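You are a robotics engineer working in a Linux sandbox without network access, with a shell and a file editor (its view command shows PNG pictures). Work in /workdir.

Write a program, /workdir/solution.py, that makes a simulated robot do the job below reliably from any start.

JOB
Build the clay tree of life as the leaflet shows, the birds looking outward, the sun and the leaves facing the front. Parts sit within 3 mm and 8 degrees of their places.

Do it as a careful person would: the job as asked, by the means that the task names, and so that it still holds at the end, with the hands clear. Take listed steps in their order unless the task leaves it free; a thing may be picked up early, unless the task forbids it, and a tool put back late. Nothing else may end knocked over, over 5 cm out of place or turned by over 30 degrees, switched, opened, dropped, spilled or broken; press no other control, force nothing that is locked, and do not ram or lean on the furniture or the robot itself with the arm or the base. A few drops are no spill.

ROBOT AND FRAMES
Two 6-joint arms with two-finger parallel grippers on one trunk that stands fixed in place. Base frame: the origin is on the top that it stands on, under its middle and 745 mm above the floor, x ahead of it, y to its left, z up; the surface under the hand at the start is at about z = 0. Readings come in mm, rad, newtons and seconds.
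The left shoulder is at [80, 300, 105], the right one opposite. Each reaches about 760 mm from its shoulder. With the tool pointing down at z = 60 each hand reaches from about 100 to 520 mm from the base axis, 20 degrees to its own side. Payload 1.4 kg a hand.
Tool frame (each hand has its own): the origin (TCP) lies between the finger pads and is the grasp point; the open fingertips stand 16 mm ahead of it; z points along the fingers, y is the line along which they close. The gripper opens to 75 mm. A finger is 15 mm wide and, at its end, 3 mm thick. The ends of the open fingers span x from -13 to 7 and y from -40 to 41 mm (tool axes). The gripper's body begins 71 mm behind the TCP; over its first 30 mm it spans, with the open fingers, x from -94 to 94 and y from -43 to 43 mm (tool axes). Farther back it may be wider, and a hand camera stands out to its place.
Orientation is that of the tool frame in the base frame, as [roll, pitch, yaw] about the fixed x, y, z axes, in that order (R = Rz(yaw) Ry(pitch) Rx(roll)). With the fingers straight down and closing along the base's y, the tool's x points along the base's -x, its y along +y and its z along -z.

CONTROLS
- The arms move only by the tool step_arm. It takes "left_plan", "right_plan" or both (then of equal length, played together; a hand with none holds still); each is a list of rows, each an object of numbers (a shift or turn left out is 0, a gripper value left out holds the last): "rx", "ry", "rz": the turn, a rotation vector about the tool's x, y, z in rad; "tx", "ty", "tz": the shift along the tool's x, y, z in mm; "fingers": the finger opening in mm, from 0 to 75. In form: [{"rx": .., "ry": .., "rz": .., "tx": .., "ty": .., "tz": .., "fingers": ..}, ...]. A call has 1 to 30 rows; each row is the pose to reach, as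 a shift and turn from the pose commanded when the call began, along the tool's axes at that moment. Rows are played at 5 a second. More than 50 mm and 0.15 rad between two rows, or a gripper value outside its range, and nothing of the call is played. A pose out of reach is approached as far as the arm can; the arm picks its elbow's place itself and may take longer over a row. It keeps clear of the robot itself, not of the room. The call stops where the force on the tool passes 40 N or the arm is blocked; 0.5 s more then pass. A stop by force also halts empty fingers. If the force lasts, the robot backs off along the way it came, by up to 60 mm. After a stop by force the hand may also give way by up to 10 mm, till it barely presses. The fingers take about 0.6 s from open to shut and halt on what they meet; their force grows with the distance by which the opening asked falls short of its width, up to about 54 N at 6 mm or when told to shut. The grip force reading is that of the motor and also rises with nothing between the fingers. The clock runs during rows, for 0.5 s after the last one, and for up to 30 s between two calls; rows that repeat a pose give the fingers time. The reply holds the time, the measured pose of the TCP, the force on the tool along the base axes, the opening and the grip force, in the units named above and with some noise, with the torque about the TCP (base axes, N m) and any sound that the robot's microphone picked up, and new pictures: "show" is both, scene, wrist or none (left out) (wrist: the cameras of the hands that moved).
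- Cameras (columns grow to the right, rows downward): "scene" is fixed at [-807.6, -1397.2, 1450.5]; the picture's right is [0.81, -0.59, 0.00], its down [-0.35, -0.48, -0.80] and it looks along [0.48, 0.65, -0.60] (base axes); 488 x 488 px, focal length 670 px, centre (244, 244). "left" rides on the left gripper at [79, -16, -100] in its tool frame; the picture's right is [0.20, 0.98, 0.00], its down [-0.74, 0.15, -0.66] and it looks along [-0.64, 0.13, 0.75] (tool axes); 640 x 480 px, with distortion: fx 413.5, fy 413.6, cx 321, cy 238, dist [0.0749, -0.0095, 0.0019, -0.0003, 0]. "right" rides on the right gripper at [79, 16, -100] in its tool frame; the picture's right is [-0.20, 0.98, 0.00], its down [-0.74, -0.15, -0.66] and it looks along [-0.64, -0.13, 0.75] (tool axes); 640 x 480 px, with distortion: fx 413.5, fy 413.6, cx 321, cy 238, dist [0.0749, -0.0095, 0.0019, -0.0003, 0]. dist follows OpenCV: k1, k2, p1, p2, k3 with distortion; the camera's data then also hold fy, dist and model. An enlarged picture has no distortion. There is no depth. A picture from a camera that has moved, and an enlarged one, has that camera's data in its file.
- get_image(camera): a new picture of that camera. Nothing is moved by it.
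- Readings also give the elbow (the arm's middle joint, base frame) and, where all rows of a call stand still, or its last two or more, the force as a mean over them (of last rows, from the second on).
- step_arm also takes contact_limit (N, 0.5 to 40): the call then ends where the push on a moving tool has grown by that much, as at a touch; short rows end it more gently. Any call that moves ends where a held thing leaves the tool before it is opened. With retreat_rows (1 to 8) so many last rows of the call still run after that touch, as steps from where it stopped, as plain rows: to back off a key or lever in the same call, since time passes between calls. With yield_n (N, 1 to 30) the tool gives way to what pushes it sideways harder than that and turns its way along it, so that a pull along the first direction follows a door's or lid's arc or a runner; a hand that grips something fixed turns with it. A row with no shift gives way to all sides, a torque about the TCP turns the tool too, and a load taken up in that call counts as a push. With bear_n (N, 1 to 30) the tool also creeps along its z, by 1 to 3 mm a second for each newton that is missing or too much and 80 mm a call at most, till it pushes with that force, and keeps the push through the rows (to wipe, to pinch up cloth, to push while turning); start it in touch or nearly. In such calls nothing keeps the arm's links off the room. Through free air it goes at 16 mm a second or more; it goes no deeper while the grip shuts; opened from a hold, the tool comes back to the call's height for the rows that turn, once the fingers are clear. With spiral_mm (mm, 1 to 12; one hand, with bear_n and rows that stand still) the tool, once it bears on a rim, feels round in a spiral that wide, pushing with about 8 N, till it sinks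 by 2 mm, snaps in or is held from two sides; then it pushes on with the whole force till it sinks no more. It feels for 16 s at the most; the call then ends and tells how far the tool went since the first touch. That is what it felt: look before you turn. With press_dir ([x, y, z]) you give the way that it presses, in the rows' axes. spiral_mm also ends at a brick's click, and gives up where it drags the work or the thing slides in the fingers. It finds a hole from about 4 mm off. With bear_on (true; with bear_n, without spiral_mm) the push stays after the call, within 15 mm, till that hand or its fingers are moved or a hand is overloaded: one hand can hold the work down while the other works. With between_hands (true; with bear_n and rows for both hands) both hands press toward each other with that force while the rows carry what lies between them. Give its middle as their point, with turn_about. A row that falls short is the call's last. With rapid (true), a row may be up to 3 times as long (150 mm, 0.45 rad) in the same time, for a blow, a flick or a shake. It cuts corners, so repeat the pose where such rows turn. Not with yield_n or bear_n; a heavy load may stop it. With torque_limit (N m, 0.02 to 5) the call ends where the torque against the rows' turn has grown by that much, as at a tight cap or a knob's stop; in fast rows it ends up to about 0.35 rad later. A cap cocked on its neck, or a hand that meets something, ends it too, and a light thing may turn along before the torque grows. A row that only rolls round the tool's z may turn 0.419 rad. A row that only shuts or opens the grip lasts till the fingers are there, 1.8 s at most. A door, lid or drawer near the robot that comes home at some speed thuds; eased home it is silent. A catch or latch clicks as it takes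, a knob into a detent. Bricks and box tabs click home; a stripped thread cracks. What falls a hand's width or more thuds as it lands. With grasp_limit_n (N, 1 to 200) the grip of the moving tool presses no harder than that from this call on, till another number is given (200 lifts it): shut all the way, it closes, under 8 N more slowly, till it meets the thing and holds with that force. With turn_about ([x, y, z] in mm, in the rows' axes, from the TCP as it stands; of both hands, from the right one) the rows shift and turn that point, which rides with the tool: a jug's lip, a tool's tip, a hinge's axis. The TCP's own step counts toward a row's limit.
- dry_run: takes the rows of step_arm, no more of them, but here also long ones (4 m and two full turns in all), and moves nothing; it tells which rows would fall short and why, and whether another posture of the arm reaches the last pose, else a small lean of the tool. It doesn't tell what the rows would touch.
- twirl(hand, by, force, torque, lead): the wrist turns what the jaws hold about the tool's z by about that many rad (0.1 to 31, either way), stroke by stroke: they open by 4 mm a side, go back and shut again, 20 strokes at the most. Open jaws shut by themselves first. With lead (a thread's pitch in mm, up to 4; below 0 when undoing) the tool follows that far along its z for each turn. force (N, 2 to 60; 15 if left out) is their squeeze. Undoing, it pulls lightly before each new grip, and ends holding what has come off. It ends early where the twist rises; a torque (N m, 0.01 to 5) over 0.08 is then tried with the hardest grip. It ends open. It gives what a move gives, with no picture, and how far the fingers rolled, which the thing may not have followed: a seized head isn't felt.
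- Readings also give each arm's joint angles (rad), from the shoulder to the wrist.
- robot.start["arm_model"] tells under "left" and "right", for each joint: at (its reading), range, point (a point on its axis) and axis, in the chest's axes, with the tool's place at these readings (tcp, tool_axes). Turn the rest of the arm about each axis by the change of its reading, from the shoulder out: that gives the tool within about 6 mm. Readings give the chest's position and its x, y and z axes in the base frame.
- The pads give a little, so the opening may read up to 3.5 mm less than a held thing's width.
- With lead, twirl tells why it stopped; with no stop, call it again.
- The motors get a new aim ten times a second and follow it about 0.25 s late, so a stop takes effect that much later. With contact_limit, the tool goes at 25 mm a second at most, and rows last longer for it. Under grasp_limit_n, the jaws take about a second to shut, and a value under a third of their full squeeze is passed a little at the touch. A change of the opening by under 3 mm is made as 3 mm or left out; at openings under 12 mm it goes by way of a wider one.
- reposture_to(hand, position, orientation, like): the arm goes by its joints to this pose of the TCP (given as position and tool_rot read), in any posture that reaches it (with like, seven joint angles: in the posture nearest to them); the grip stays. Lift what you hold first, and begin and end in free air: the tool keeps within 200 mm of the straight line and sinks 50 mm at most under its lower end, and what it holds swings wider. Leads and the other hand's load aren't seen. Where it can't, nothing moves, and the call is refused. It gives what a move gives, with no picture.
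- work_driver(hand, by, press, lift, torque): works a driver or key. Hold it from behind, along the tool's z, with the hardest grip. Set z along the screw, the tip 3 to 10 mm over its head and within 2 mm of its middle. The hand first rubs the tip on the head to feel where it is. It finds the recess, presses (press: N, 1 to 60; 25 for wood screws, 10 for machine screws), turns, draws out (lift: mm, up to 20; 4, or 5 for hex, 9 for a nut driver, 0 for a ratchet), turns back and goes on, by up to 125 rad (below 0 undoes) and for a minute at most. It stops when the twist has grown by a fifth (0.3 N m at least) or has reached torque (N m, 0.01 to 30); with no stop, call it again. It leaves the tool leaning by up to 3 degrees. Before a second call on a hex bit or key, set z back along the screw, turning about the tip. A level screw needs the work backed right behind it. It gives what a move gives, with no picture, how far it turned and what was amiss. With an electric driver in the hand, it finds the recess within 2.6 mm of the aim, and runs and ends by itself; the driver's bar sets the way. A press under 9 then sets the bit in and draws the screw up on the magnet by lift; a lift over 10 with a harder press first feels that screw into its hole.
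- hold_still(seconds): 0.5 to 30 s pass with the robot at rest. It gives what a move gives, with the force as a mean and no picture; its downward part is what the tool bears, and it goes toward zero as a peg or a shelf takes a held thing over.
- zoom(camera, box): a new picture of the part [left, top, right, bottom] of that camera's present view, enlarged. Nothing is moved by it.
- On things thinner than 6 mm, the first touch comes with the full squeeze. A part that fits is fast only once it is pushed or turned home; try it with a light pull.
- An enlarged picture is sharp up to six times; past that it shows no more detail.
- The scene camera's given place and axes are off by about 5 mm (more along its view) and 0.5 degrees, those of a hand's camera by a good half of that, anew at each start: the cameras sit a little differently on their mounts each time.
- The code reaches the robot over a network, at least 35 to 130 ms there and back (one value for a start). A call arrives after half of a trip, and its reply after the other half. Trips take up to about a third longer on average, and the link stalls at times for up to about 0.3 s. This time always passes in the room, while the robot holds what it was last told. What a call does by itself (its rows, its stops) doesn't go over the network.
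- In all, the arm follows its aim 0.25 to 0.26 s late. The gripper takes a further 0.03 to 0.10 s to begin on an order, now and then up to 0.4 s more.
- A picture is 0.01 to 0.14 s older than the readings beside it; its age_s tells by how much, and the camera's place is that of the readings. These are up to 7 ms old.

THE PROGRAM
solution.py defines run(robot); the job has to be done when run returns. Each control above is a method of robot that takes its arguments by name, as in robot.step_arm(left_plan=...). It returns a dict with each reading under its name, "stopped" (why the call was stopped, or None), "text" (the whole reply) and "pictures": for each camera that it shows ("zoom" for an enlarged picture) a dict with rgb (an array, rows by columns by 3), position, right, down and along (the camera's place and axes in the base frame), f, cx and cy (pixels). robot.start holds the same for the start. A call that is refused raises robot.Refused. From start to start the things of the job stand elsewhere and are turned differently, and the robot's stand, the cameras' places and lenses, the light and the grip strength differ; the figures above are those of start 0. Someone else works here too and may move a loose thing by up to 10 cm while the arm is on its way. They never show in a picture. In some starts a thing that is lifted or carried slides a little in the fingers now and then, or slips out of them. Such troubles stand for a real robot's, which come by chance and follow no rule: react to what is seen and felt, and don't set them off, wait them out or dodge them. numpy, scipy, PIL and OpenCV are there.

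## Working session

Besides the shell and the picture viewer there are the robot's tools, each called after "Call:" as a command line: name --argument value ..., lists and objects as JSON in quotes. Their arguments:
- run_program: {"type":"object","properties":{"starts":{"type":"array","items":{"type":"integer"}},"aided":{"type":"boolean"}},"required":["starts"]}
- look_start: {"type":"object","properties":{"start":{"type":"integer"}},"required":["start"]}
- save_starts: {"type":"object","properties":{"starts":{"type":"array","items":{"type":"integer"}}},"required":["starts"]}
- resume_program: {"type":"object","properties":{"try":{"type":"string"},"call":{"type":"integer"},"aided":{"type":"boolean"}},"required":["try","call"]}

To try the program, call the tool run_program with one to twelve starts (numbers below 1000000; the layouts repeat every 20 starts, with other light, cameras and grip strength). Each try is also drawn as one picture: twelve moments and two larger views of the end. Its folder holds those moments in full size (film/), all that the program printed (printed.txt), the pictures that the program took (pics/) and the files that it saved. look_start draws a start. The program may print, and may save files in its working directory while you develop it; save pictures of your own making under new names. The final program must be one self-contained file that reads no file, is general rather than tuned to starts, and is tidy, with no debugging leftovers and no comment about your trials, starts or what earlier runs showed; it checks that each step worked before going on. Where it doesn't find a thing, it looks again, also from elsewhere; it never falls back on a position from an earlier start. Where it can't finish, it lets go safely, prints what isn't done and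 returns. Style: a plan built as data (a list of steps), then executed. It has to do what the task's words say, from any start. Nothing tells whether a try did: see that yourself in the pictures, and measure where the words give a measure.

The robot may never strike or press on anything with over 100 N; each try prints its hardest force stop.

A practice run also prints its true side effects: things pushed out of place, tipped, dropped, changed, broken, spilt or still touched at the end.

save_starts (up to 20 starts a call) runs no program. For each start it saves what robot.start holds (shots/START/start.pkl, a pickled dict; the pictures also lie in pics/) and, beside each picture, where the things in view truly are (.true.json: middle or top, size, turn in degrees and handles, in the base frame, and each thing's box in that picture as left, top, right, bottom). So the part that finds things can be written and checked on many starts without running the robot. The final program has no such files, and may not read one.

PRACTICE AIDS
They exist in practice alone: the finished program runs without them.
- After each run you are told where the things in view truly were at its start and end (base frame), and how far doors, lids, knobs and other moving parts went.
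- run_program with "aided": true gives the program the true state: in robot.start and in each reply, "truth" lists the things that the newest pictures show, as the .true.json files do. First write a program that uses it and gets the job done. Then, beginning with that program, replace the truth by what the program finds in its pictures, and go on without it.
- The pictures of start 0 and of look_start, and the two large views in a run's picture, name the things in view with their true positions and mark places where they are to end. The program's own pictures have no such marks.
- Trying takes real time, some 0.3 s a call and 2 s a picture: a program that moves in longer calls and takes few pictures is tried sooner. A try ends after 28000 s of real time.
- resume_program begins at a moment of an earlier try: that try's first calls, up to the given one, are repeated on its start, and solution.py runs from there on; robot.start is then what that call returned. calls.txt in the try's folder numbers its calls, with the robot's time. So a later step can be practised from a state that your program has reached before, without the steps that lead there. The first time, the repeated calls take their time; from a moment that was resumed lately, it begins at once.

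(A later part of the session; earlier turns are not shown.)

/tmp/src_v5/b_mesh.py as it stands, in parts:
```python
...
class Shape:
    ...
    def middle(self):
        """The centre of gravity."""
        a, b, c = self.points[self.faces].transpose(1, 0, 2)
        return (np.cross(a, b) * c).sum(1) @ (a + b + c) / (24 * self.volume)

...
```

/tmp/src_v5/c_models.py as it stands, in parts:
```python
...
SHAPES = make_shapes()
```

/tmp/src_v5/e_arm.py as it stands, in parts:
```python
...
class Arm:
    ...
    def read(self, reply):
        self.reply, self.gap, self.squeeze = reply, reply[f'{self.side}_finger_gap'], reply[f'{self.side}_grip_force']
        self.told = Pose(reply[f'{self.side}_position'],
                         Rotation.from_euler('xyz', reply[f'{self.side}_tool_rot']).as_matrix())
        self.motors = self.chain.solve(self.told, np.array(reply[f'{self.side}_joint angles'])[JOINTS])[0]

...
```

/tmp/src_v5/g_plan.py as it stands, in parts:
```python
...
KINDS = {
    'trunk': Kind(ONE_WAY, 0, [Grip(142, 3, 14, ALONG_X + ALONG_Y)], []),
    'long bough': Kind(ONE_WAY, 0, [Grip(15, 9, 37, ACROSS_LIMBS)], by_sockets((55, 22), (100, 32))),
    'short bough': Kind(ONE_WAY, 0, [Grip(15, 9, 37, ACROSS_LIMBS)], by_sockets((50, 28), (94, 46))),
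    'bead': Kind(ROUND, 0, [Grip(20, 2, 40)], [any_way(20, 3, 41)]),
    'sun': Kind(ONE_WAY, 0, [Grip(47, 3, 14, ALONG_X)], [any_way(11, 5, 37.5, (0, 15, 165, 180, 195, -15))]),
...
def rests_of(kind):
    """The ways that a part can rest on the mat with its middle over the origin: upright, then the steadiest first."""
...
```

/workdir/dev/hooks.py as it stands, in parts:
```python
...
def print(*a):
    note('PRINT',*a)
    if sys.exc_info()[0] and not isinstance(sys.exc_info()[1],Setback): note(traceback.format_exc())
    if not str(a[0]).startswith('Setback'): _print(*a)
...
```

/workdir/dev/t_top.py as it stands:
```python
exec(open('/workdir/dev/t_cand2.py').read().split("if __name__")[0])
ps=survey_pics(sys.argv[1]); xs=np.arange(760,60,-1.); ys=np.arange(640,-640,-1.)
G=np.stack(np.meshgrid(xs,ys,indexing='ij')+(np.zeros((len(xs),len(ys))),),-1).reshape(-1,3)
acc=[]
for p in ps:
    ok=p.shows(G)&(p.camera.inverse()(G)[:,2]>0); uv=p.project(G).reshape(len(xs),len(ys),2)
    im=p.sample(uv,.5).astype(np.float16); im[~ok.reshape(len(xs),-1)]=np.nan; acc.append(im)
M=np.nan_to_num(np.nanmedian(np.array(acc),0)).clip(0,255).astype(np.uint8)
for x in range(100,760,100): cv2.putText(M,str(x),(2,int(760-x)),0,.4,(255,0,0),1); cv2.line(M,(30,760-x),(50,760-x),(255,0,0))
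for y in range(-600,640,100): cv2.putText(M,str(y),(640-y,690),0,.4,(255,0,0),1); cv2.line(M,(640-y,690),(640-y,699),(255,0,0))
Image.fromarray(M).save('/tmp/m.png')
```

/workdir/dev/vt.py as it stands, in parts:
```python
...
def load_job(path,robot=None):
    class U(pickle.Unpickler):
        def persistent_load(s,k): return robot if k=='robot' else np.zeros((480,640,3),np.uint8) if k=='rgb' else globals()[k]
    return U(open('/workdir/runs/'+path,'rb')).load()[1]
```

View /tmp/m.png

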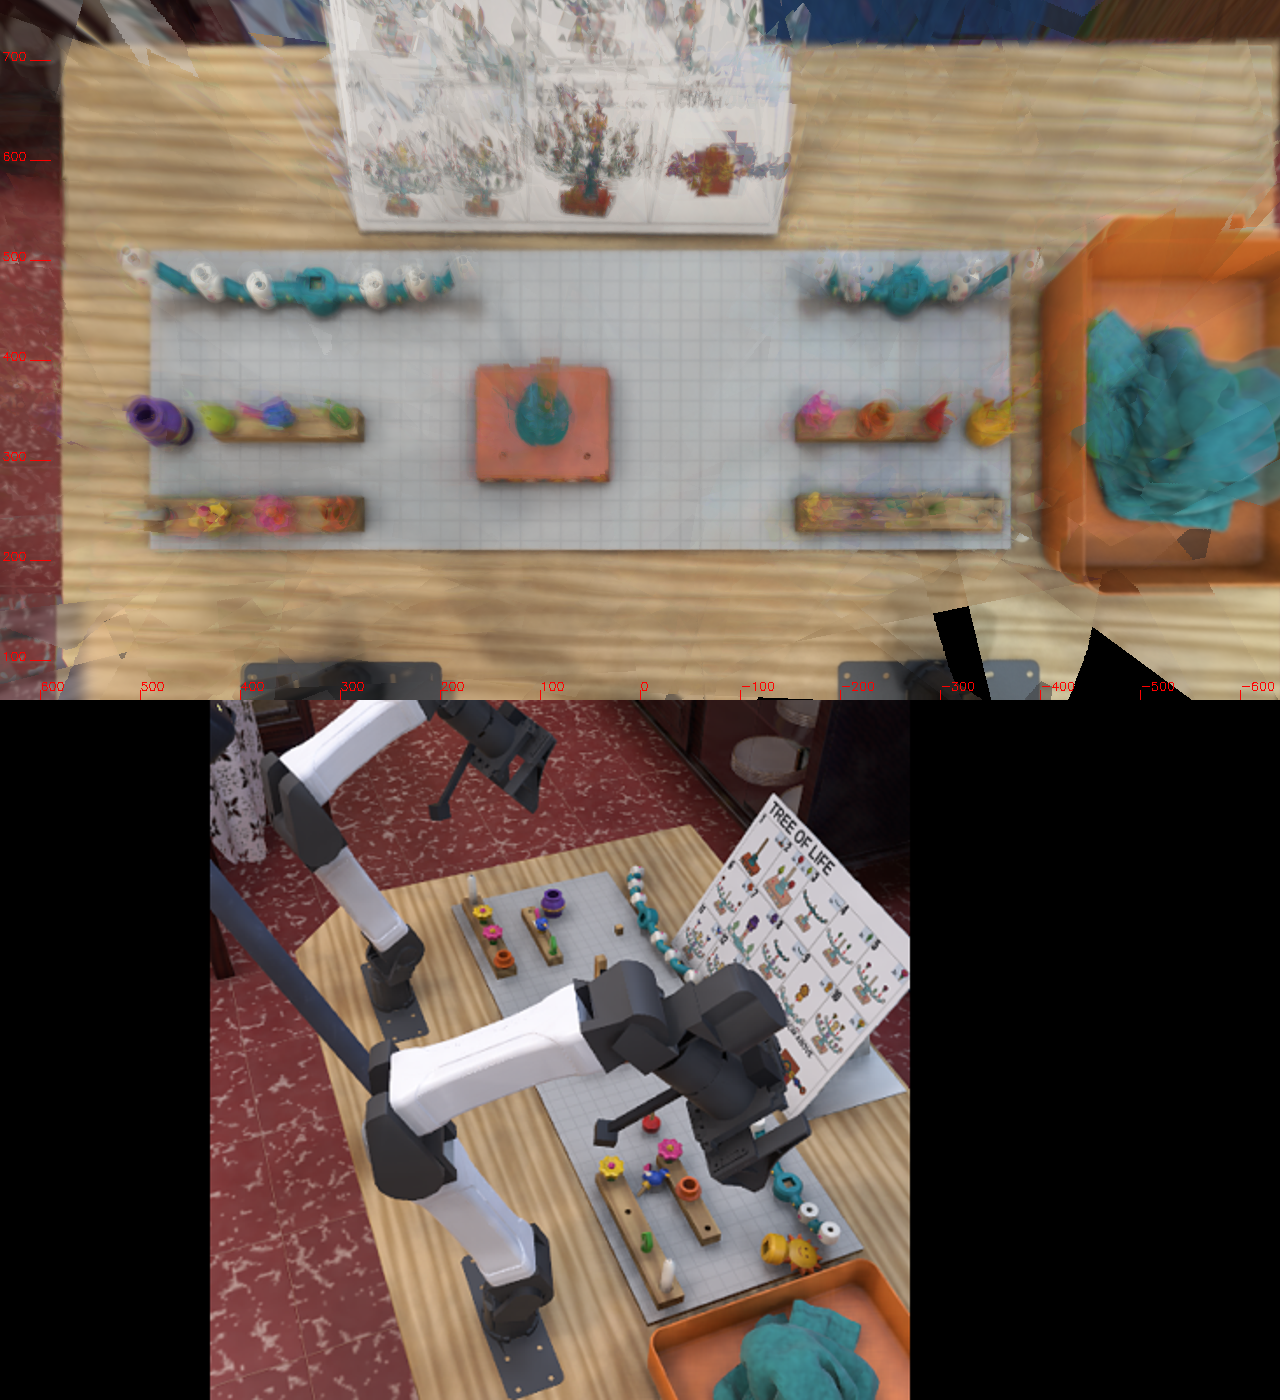

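```bash
cd /workdir; sed -n 1,75p src/b_mesh.py; cat dev/fallen.py | head -40; cat dev/t_fallen.py
```

```text
# --------------------------------------------------------------------------- shapes of the things

COLOURS = dict(
    orange=(175, 80, 35), pink=(190, 62, 120), yellow=(200, 155, 35), green=(62, 125, 42), lime=(135, 160, 50),
    red=(175, 48, 48), blue=(52, 82, 175), purple=(88, 50, 130), teal=(38, 112, 125), white=(185, 183, 180),
    clay=(165, 85, 58), wood=(145, 112, 68), gold=(180, 125, 28), dark=(40, 36, 34))
COLOUR_NAMES = list(COLOURS)


def skin(rings, colour):
    """Triangles over a stack of closed rings of points; colour is one name, or one for each band."""
    rings = np.asarray(rings, float)
    count, n = rings.shape[:2]
    k, i = (a.ravel() for a in np.meshgrid(np.arange(count - 1), np.arange(n), indexing='ij'))
    a, b = k * n + i, k * n + (i + 1) % n
    names = [colour] * (count - 1) if isinstance(colour, str) else colour
    paint = np.array([COLOUR_NAMES.index(name) for name in names])[k]
    return rings.reshape(-1, 3), np.r_[np.c_[a, b, b + n], np.c_[a, b + n, a + n]], np.r_[paint, paint]


def lathe(colour, sides, profile, at=(0, 0, 0), axis=Z, phase=0, petals=0):
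    """A turned body. The profile runs (radius, height[, ripple]) from the bottom over the outside to the top."""
    t = (np.arange(sides) + phase) * 2 * np.pi / sides
    rings = []
    for r, z, *ripple in profile:
        r = r + sum(ripple) * np.cos(petals * t)
        rings.append(np.c_[r * np.cos(t), r * np.sin(t), np.full(sides, z)])
    return skin(np.array(rings) @ turn_onto(Z, axis).T + at, colour)


def slab(colour, corners, half, bevel, at=(0, 0, 0), mirror=False):
    """A convex plate that faces x, with corners (y, z) running from +y over the top, and eased edges."""
    c = np.array(corners, float)
    if mirror:
        c = np.r_[c, (c * [-1, 1])[::-1]]
    out = unit(np.roll(c, -1, 0) - c) @ [[0, -1], [1, 0]]
    mitre = out + np.roll(out, 1, 0)
    inner = c - bevel * mitre / (mitre * out).sum(1, keepdims=True)
    middle = np.tile(c.mean(0), (len(c), 1))
    layers = [(middle, -half), (inner, -half), (c, bevel - half), (c, half - bevel), (inner, half), (middle, half)]
    return skin(np.array([np.c_[np.full(len(c), x), ring] for ring, x in layers]) + at, colour)


def block(colour, layers, at=(0, 0, 0)):
    """An upright bar from layers (half length in x, half length in y, cut off the corners, height)."""
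    signs = np.array([(1, 1), (1, 1), (-1, 1), (-1, 1), (-1, -1), (-1, -1), (1, -1), (1, -1)])
    cuts = np.array([(0, 1), (1, 0), (1, 0), (0, 1)] * 2)
    return skin([np.c_[signs * ([a, b] - cuts * cut), np.full(8, z)] + at for a, b, cut, z in layers], colour)


def hub(colour, sides, profile, hole):
    """A turned body with a square hole through it."""
    t = np.arange(sides) * 2 * np.pi / sides
    circle = np.c_[np.cos(t), np.sin(t)]
    square = hole * circle / np.abs(circle).max(1, keepdims=True)
    layers = [(square, profile[0][1])] + [(r * circle, z) for r, z in profile] + [(square, profile[-1][1])]
    return skin([np.c_[ring, np.full(sides, z)] for ring, z in layers + layers[:1]], colour)


def branch(colour, radius, path, sides=12):
    """A round limb along a path of (y, z)."""
    path = np.c_[np.zeros(len(path)), path]
    legs = unit(np.diff(path, axis=0))
    along = unit(np.r_[legs[:1], legs[:-1] + legs[1:], legs[-1:]])
    t = np.arange(sides)[:, None] * 2 * np.pi / sides
    rings = [p + radius * (np.cos(t) * X + np.sin(t) * np.cross(a, X)) for p, a in zip(path, along)]
    return skin([np.tile(path[0], (sides, 1))] + rings + [np.tile(path[-1], (sides, 1))], colour)


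def knob(colour, at, radius):
    profile = [(0, -1), (.4, -1), (1, -.25), (1, .25), (.4, 1), (0, 1)]
    return lathe(colour, 8, np.array(profile) * radius, at)


def around(count, solid, axis=Z, centre=(0, 0, 0)):
from vt import *
def shape_of(n): return SHAPES[n] if isinstance(n,str) else hand_shape(n[1],n[2])
NAMES={'clay pear':'pear','clay apple':'apple','clay sun':'sun','clay leaf':'leaf','clay bird':'bird','trunk bead':'bead','candle holder':'holder','thin candle':'candle','pink clay flower':'pink flower','yellow clay flower':'yellow flower','tree trunk':'trunk'}
def load(s):
    d=pickle.load(open(f'/workdir/runs/018_start{s}/fallen.pkl','rb')); P=[]
    for e in d['pics']:
        p=Picture(e['rgb'],e['focal'],e['centre'],Pose(*e['cam'])); p.hands=[(shape_of(n),Pose(*q)) for n,q in e['hands']]; P.append(p)
    job=load_job(f'018_start{s}/state_end.pkl'); off=job.built['trunk'].pose.p-[332.5,95,9]
    truth=[(NAMES.get(t['name'],t['name']),np.array(t['centre'])+off,t['tilt']) for t in d['truth'] if NAMES.get(t['name'],t['name']) in KINDS]
    return P,job,truth,d
def top_view(P,z=0,x=(60,760),y=(-620,640),k=1):
    X_,Y_=np.meshgrid(np.arange(x[1],x[0],-1/k),np.arange(y[1],y[0],-1/k),indexing='ij'); pts=np.stack([X_,Y_,0*X_+z],-1).reshape(-1,3)
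    out=np.zeros((len(pts),3),np.uint8); best=np.zeros(len(pts))
    for p in P:
        w=p.shows(pts)*(p.camera.p[2]/length(pts-p.camera.p))**2*(p.camera.inverse()(pts)[:,2]>0); m=w>best; best[m]=w[m]
        u,v=p.project(pts[m]).astype(int).T; out[m]=p.rgb[v,u].clip(0,255)
    return out.reshape(*X_.shape,3)
if __name__=='__main__':
    ims=[]
    for s in sys.argv[1:]:
        P,job,truth,d=load(s); im=top_view(P); print(job.room.area,job.built['trunk'].pose.p)
        for x in range(100,760,100): cv2.putText(im,str(x),(0,760-x),0,.4,(255,255,0))
        for y in range(-600,640,100): cv2.putText(im,str(y),(640-y,695),0,.4,(255,255,0))
        ims.append(im)
    mont(ims,1262)
from fallen import *
import resource
ims=[]
for s in sys.argv[1:]:
    P,job,truth,d=load(s); t0=time.time(); vol=Volume(P); known=[t for t in job.room.things]
    wanted=Counter(st.kind for st in PLAN)-Counter(t.kind for t in known); print('start',s,dict(wanted),round(time.time()-t0)); out=[]
    for kind,n in wanted.items():
        t0=time.time(); F=find_parts(P,vol,{kind:n},known,[]); known+=F; out+=F
        c=(SHAPES[kind].points.min(0)+SHAPES[kind].points.max(0))/2; T=[x for x in truth if x[0]==kind]
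        if len(F)<n: print('  MISSING',kind,[(x[1].round(),x[2]) for x in T],round(time.time()-t0))
        for f in F:
            v=best_views(P,f.shape,f.pose,4); sc=Fit(v,f.shape,f.pose,(.1,)*6,[(t.shape,t.pose) for t in known if t is not f],0).score
            x=min(T,key=lambda x:length(x[1]-f.pose(c)),default=None)
            print(f'  {kind:14}',f.pose(c).round(),f'tilt {f.pose.tilt:.0f} score {sc:.2f}',*(('err',(f.pose(c)-x[1]).round(),'true tilt',x[2]) if x else ()),f'{time.time()-t0:.0f}s',flush=True)
            ims.append(draw(v[0],[(f.shape,f.pose)],(),f'{s} {kind} {sc:.2f}',size=185))
    pickle.dump([(t.kind,t.pose.p,t.pose.R) for t in out],open(f'/tmp/found_{s}.pkl','wb'))
mont(ims,1520,f'/tmp/f{sys.argv[1]}.png'); print('MB',resource.getrusage(0).ru_maxrss//1024)
```

```bash
cd /workdir; sed -n 75,141p src/b_mesh.py; cat > /tmp/q.py <<'EOF'
exec(open('/workdir/dev/vt.py').read())
for k in KINDS:
    s=SHAPES[k]; print(k,len(s.cloud),round(s.volume),s.middle.round(1),[(round(r.tilt),round(r(s.middle)[2],1)) for r in rests_of(k)])
j=load_job('021_start3/state_0.pkl'); c=j.room.arms[0].chain; print(c.low,c.high,c.axes.round(2),c.pivots.round())
EOF
dev/py /tmp/q.py
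```

```text
def around(count, solid, axis=Z, centre=(0, 0, 0)):
    """Copies of a solid, evenly spaced round an axis."""
    points, faces, paint = solid
    return merge([((points - centre) @ turn(axis * 2 * np.pi * k / count).T + centre, faces, paint)
                  for k in range(count)])


def merge(solids):
    starts = np.cumsum([0] + [len(s[0]) for s in solids])
    return (np.concatenate([s[0] for s in solids]), np.concatenate([s[1] + k for s, k in zip(solids, starts)]),
            np.concatenate([s[2] for s in solids]))


def thinned(points, spacing):
    return points[np.unique(np.floor(points / spacing), axis=0, return_index=True)[1]]


class Shape:
    """A coloured triangle mesh that knows which of its edges show from a viewpoint."""

    def __init__(self, *solids):
        self.points, faces, paint = merge(solids)
        a, b, c = self.points[faces].transpose(1, 0, 2)
        normals = np.cross(b - a, c - a)
        real = np.linalg.norm(normals, axis=1) > 1e-6
        self.faces, self.paint, self.normals = faces[real], paint[real], unit(normals[real])
        _, first, same = np.unique(self.points.round(4) + 0.0, axis=0, return_index=True, return_inverse=True)
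        ends = np.sort(first[same.ravel()][self.faces[:, [0, 1, 1, 2, 2, 0]].reshape(-1, 2)], axis=1)
        order = np.lexsort(ends.T)
        pair = np.flatnonzero((ends[order[:-1]] == ends[order[1:]]).all(1))
        self.edges = ends[order[pair]]
        self.sides = np.c_[order[pair], order[pair + 1]] // 3
        left, right = self.sides.T
        self.sharp = ((self.normals[left] * self.normals[right]).sum(1) < .6) | (self.paint[left] != self.paint[right])

    def scatter(self, count):
        """Points strewn evenly over the surface, and the face of each."""
        a, b, c = self.points[self.faces].transpose(1, 0, 2)
        area = np.cumsum(length(np.cross(b - a, c - a)))
        k = np.searchsorted(area, (np.arange(count) + .5) / count * area[-1])
        u, v = np.sort(np.outer(np.arange(count), [.754878, .569840]) % 1).T[..., None]
        return a[k] * u + b[k] * (v - u) + c[k] * (1 - v), k

    @cached_property
    def volume(self):
        a, b, c = self.points[self.faces].transpose(1, 0, 2)
        return (np.cross(a, b) * c).sum() / 6

    @cached_property
    def middle(self):
        """The centre of gravity."""
        a, b, c = self.points[self.faces].transpose(1, 0, 2)
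        return (np.cross(a, b) * c).sum(1) @ (a + b + c) / (24 * self.volume)

    @cached_property
    def cloud(self):
        """Points about 3 mm apart all over the surface."""
        return thinned(np.r_[self.points, self.scatter(30000)[0]], 3)

    def facing(self, eye):
        return ((eye - self.points[self.faces[:, 0]]) * self.normals).sum(1) > 0

    def drawn_edges(self, eye):
        front = self.facing(eye)[self.sides]
        return np.flatnonzero((front[:, 0] != front[:, 1]) | (front.all(1) & self.sharp))


trunk 5674 372338 [-2.  -0.  20.2] [(0, np.float64(20.2)), (106, np.float64(50.4)), (108, np.float64(50.8)), (112, np.float64(62.6)), (112, np.float64(62.6))]
long bough 3995 100558 [-0.  -0.  20.4] [(0, np.float64(20.4)), (100, np.float64(18.3)), (100, np.float64(18.3)), (180, np.float64(31.6))]
short bough 2849 71054 [-0.   0.  20.5] [(0, np.float64(20.5)), (102, np.float64(18.1)), (102, np.float64(18.1)), (180, np.float64(25.5))]
bead 1193 24833 [ 0.  0. 20.] [(0, np.float64(20.0)), (180, np.float64(20.0)), (76, np.float64(20.9)), (104, np.float64(20.9)), (90, np.float64(21.0))]
sun 1256 47163 [-0. -0. 29.] [(0, np.float64(29.0)), (104, np.float64(15.4)), (104, np.float64(15.4)), (104, np.float64(15.4)), (104, np.float64(15.4))]
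bird 500 10313 [-0.  -0.6 16.6] [(0, np.float64(30.6)), (94, np.float64(10.7)), (90, np.float64(10.8)), (76, np.float64(11.5)), (76, np.float64(11.6)), (56, np.float64(19.2))]
pink flower 499 11618 [-0.   0.  17.2] [(0, np.float64(31.2)), (180, np.float64(12.4)), (66, np.float64(15.0))]
yellow flower 499 11618 [-0.   0.  17.2] [(0, np.float64(31.2)), (180, np.float64(12.4)), (66, np.float64(15.0))]
holder 566 8731 [-0.   0.   9.7] [(0, np.float64(23.7)), (180, np.float64(12.3)), (56, np.float64(15.0)), (110, np.float64(16.1))]
pear 358 9054 [-0.   0.  12.2] [(0, np.float64(26.2)), (90, np.float64(12.1)), (116, np.float64(12.4))]
apple 383 10443 [-0.  0. 12.] [(0, np.float64(26.0)), (90, np.float64(13.1)), (64, np.float64(13.9)), (130, np.float64(14.1)), (154, np.float64(14.7))]
leaf 291 4566 [-0.   0.1 13.5] [(0, np.float64(27.5)), (96, np.float64(5.8)), (96, np.float64(5.8)), (78, np.float64(9.9)), (76, np.float64(10.3)), (118, np.float64(12.6))]
candle 536 11048 [ 0.  0. 37.] [(0, np.float64(37.0)), (90, np.float64(7.0))]Traceback (most recent call last):
  File "/tmp/q.py", line 4, in <module>
    j=load_job('021_start3/state_0.pkl'); c=j.room.arms[0].chain; print(c.low,c.high,c.axes.round(2),c.pivots.round())
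  File "<string>", line 43, in load_job
AttributeError: Can't get attribute 'Refused' on <module '__main__' from '/tmp/q.py'>
```

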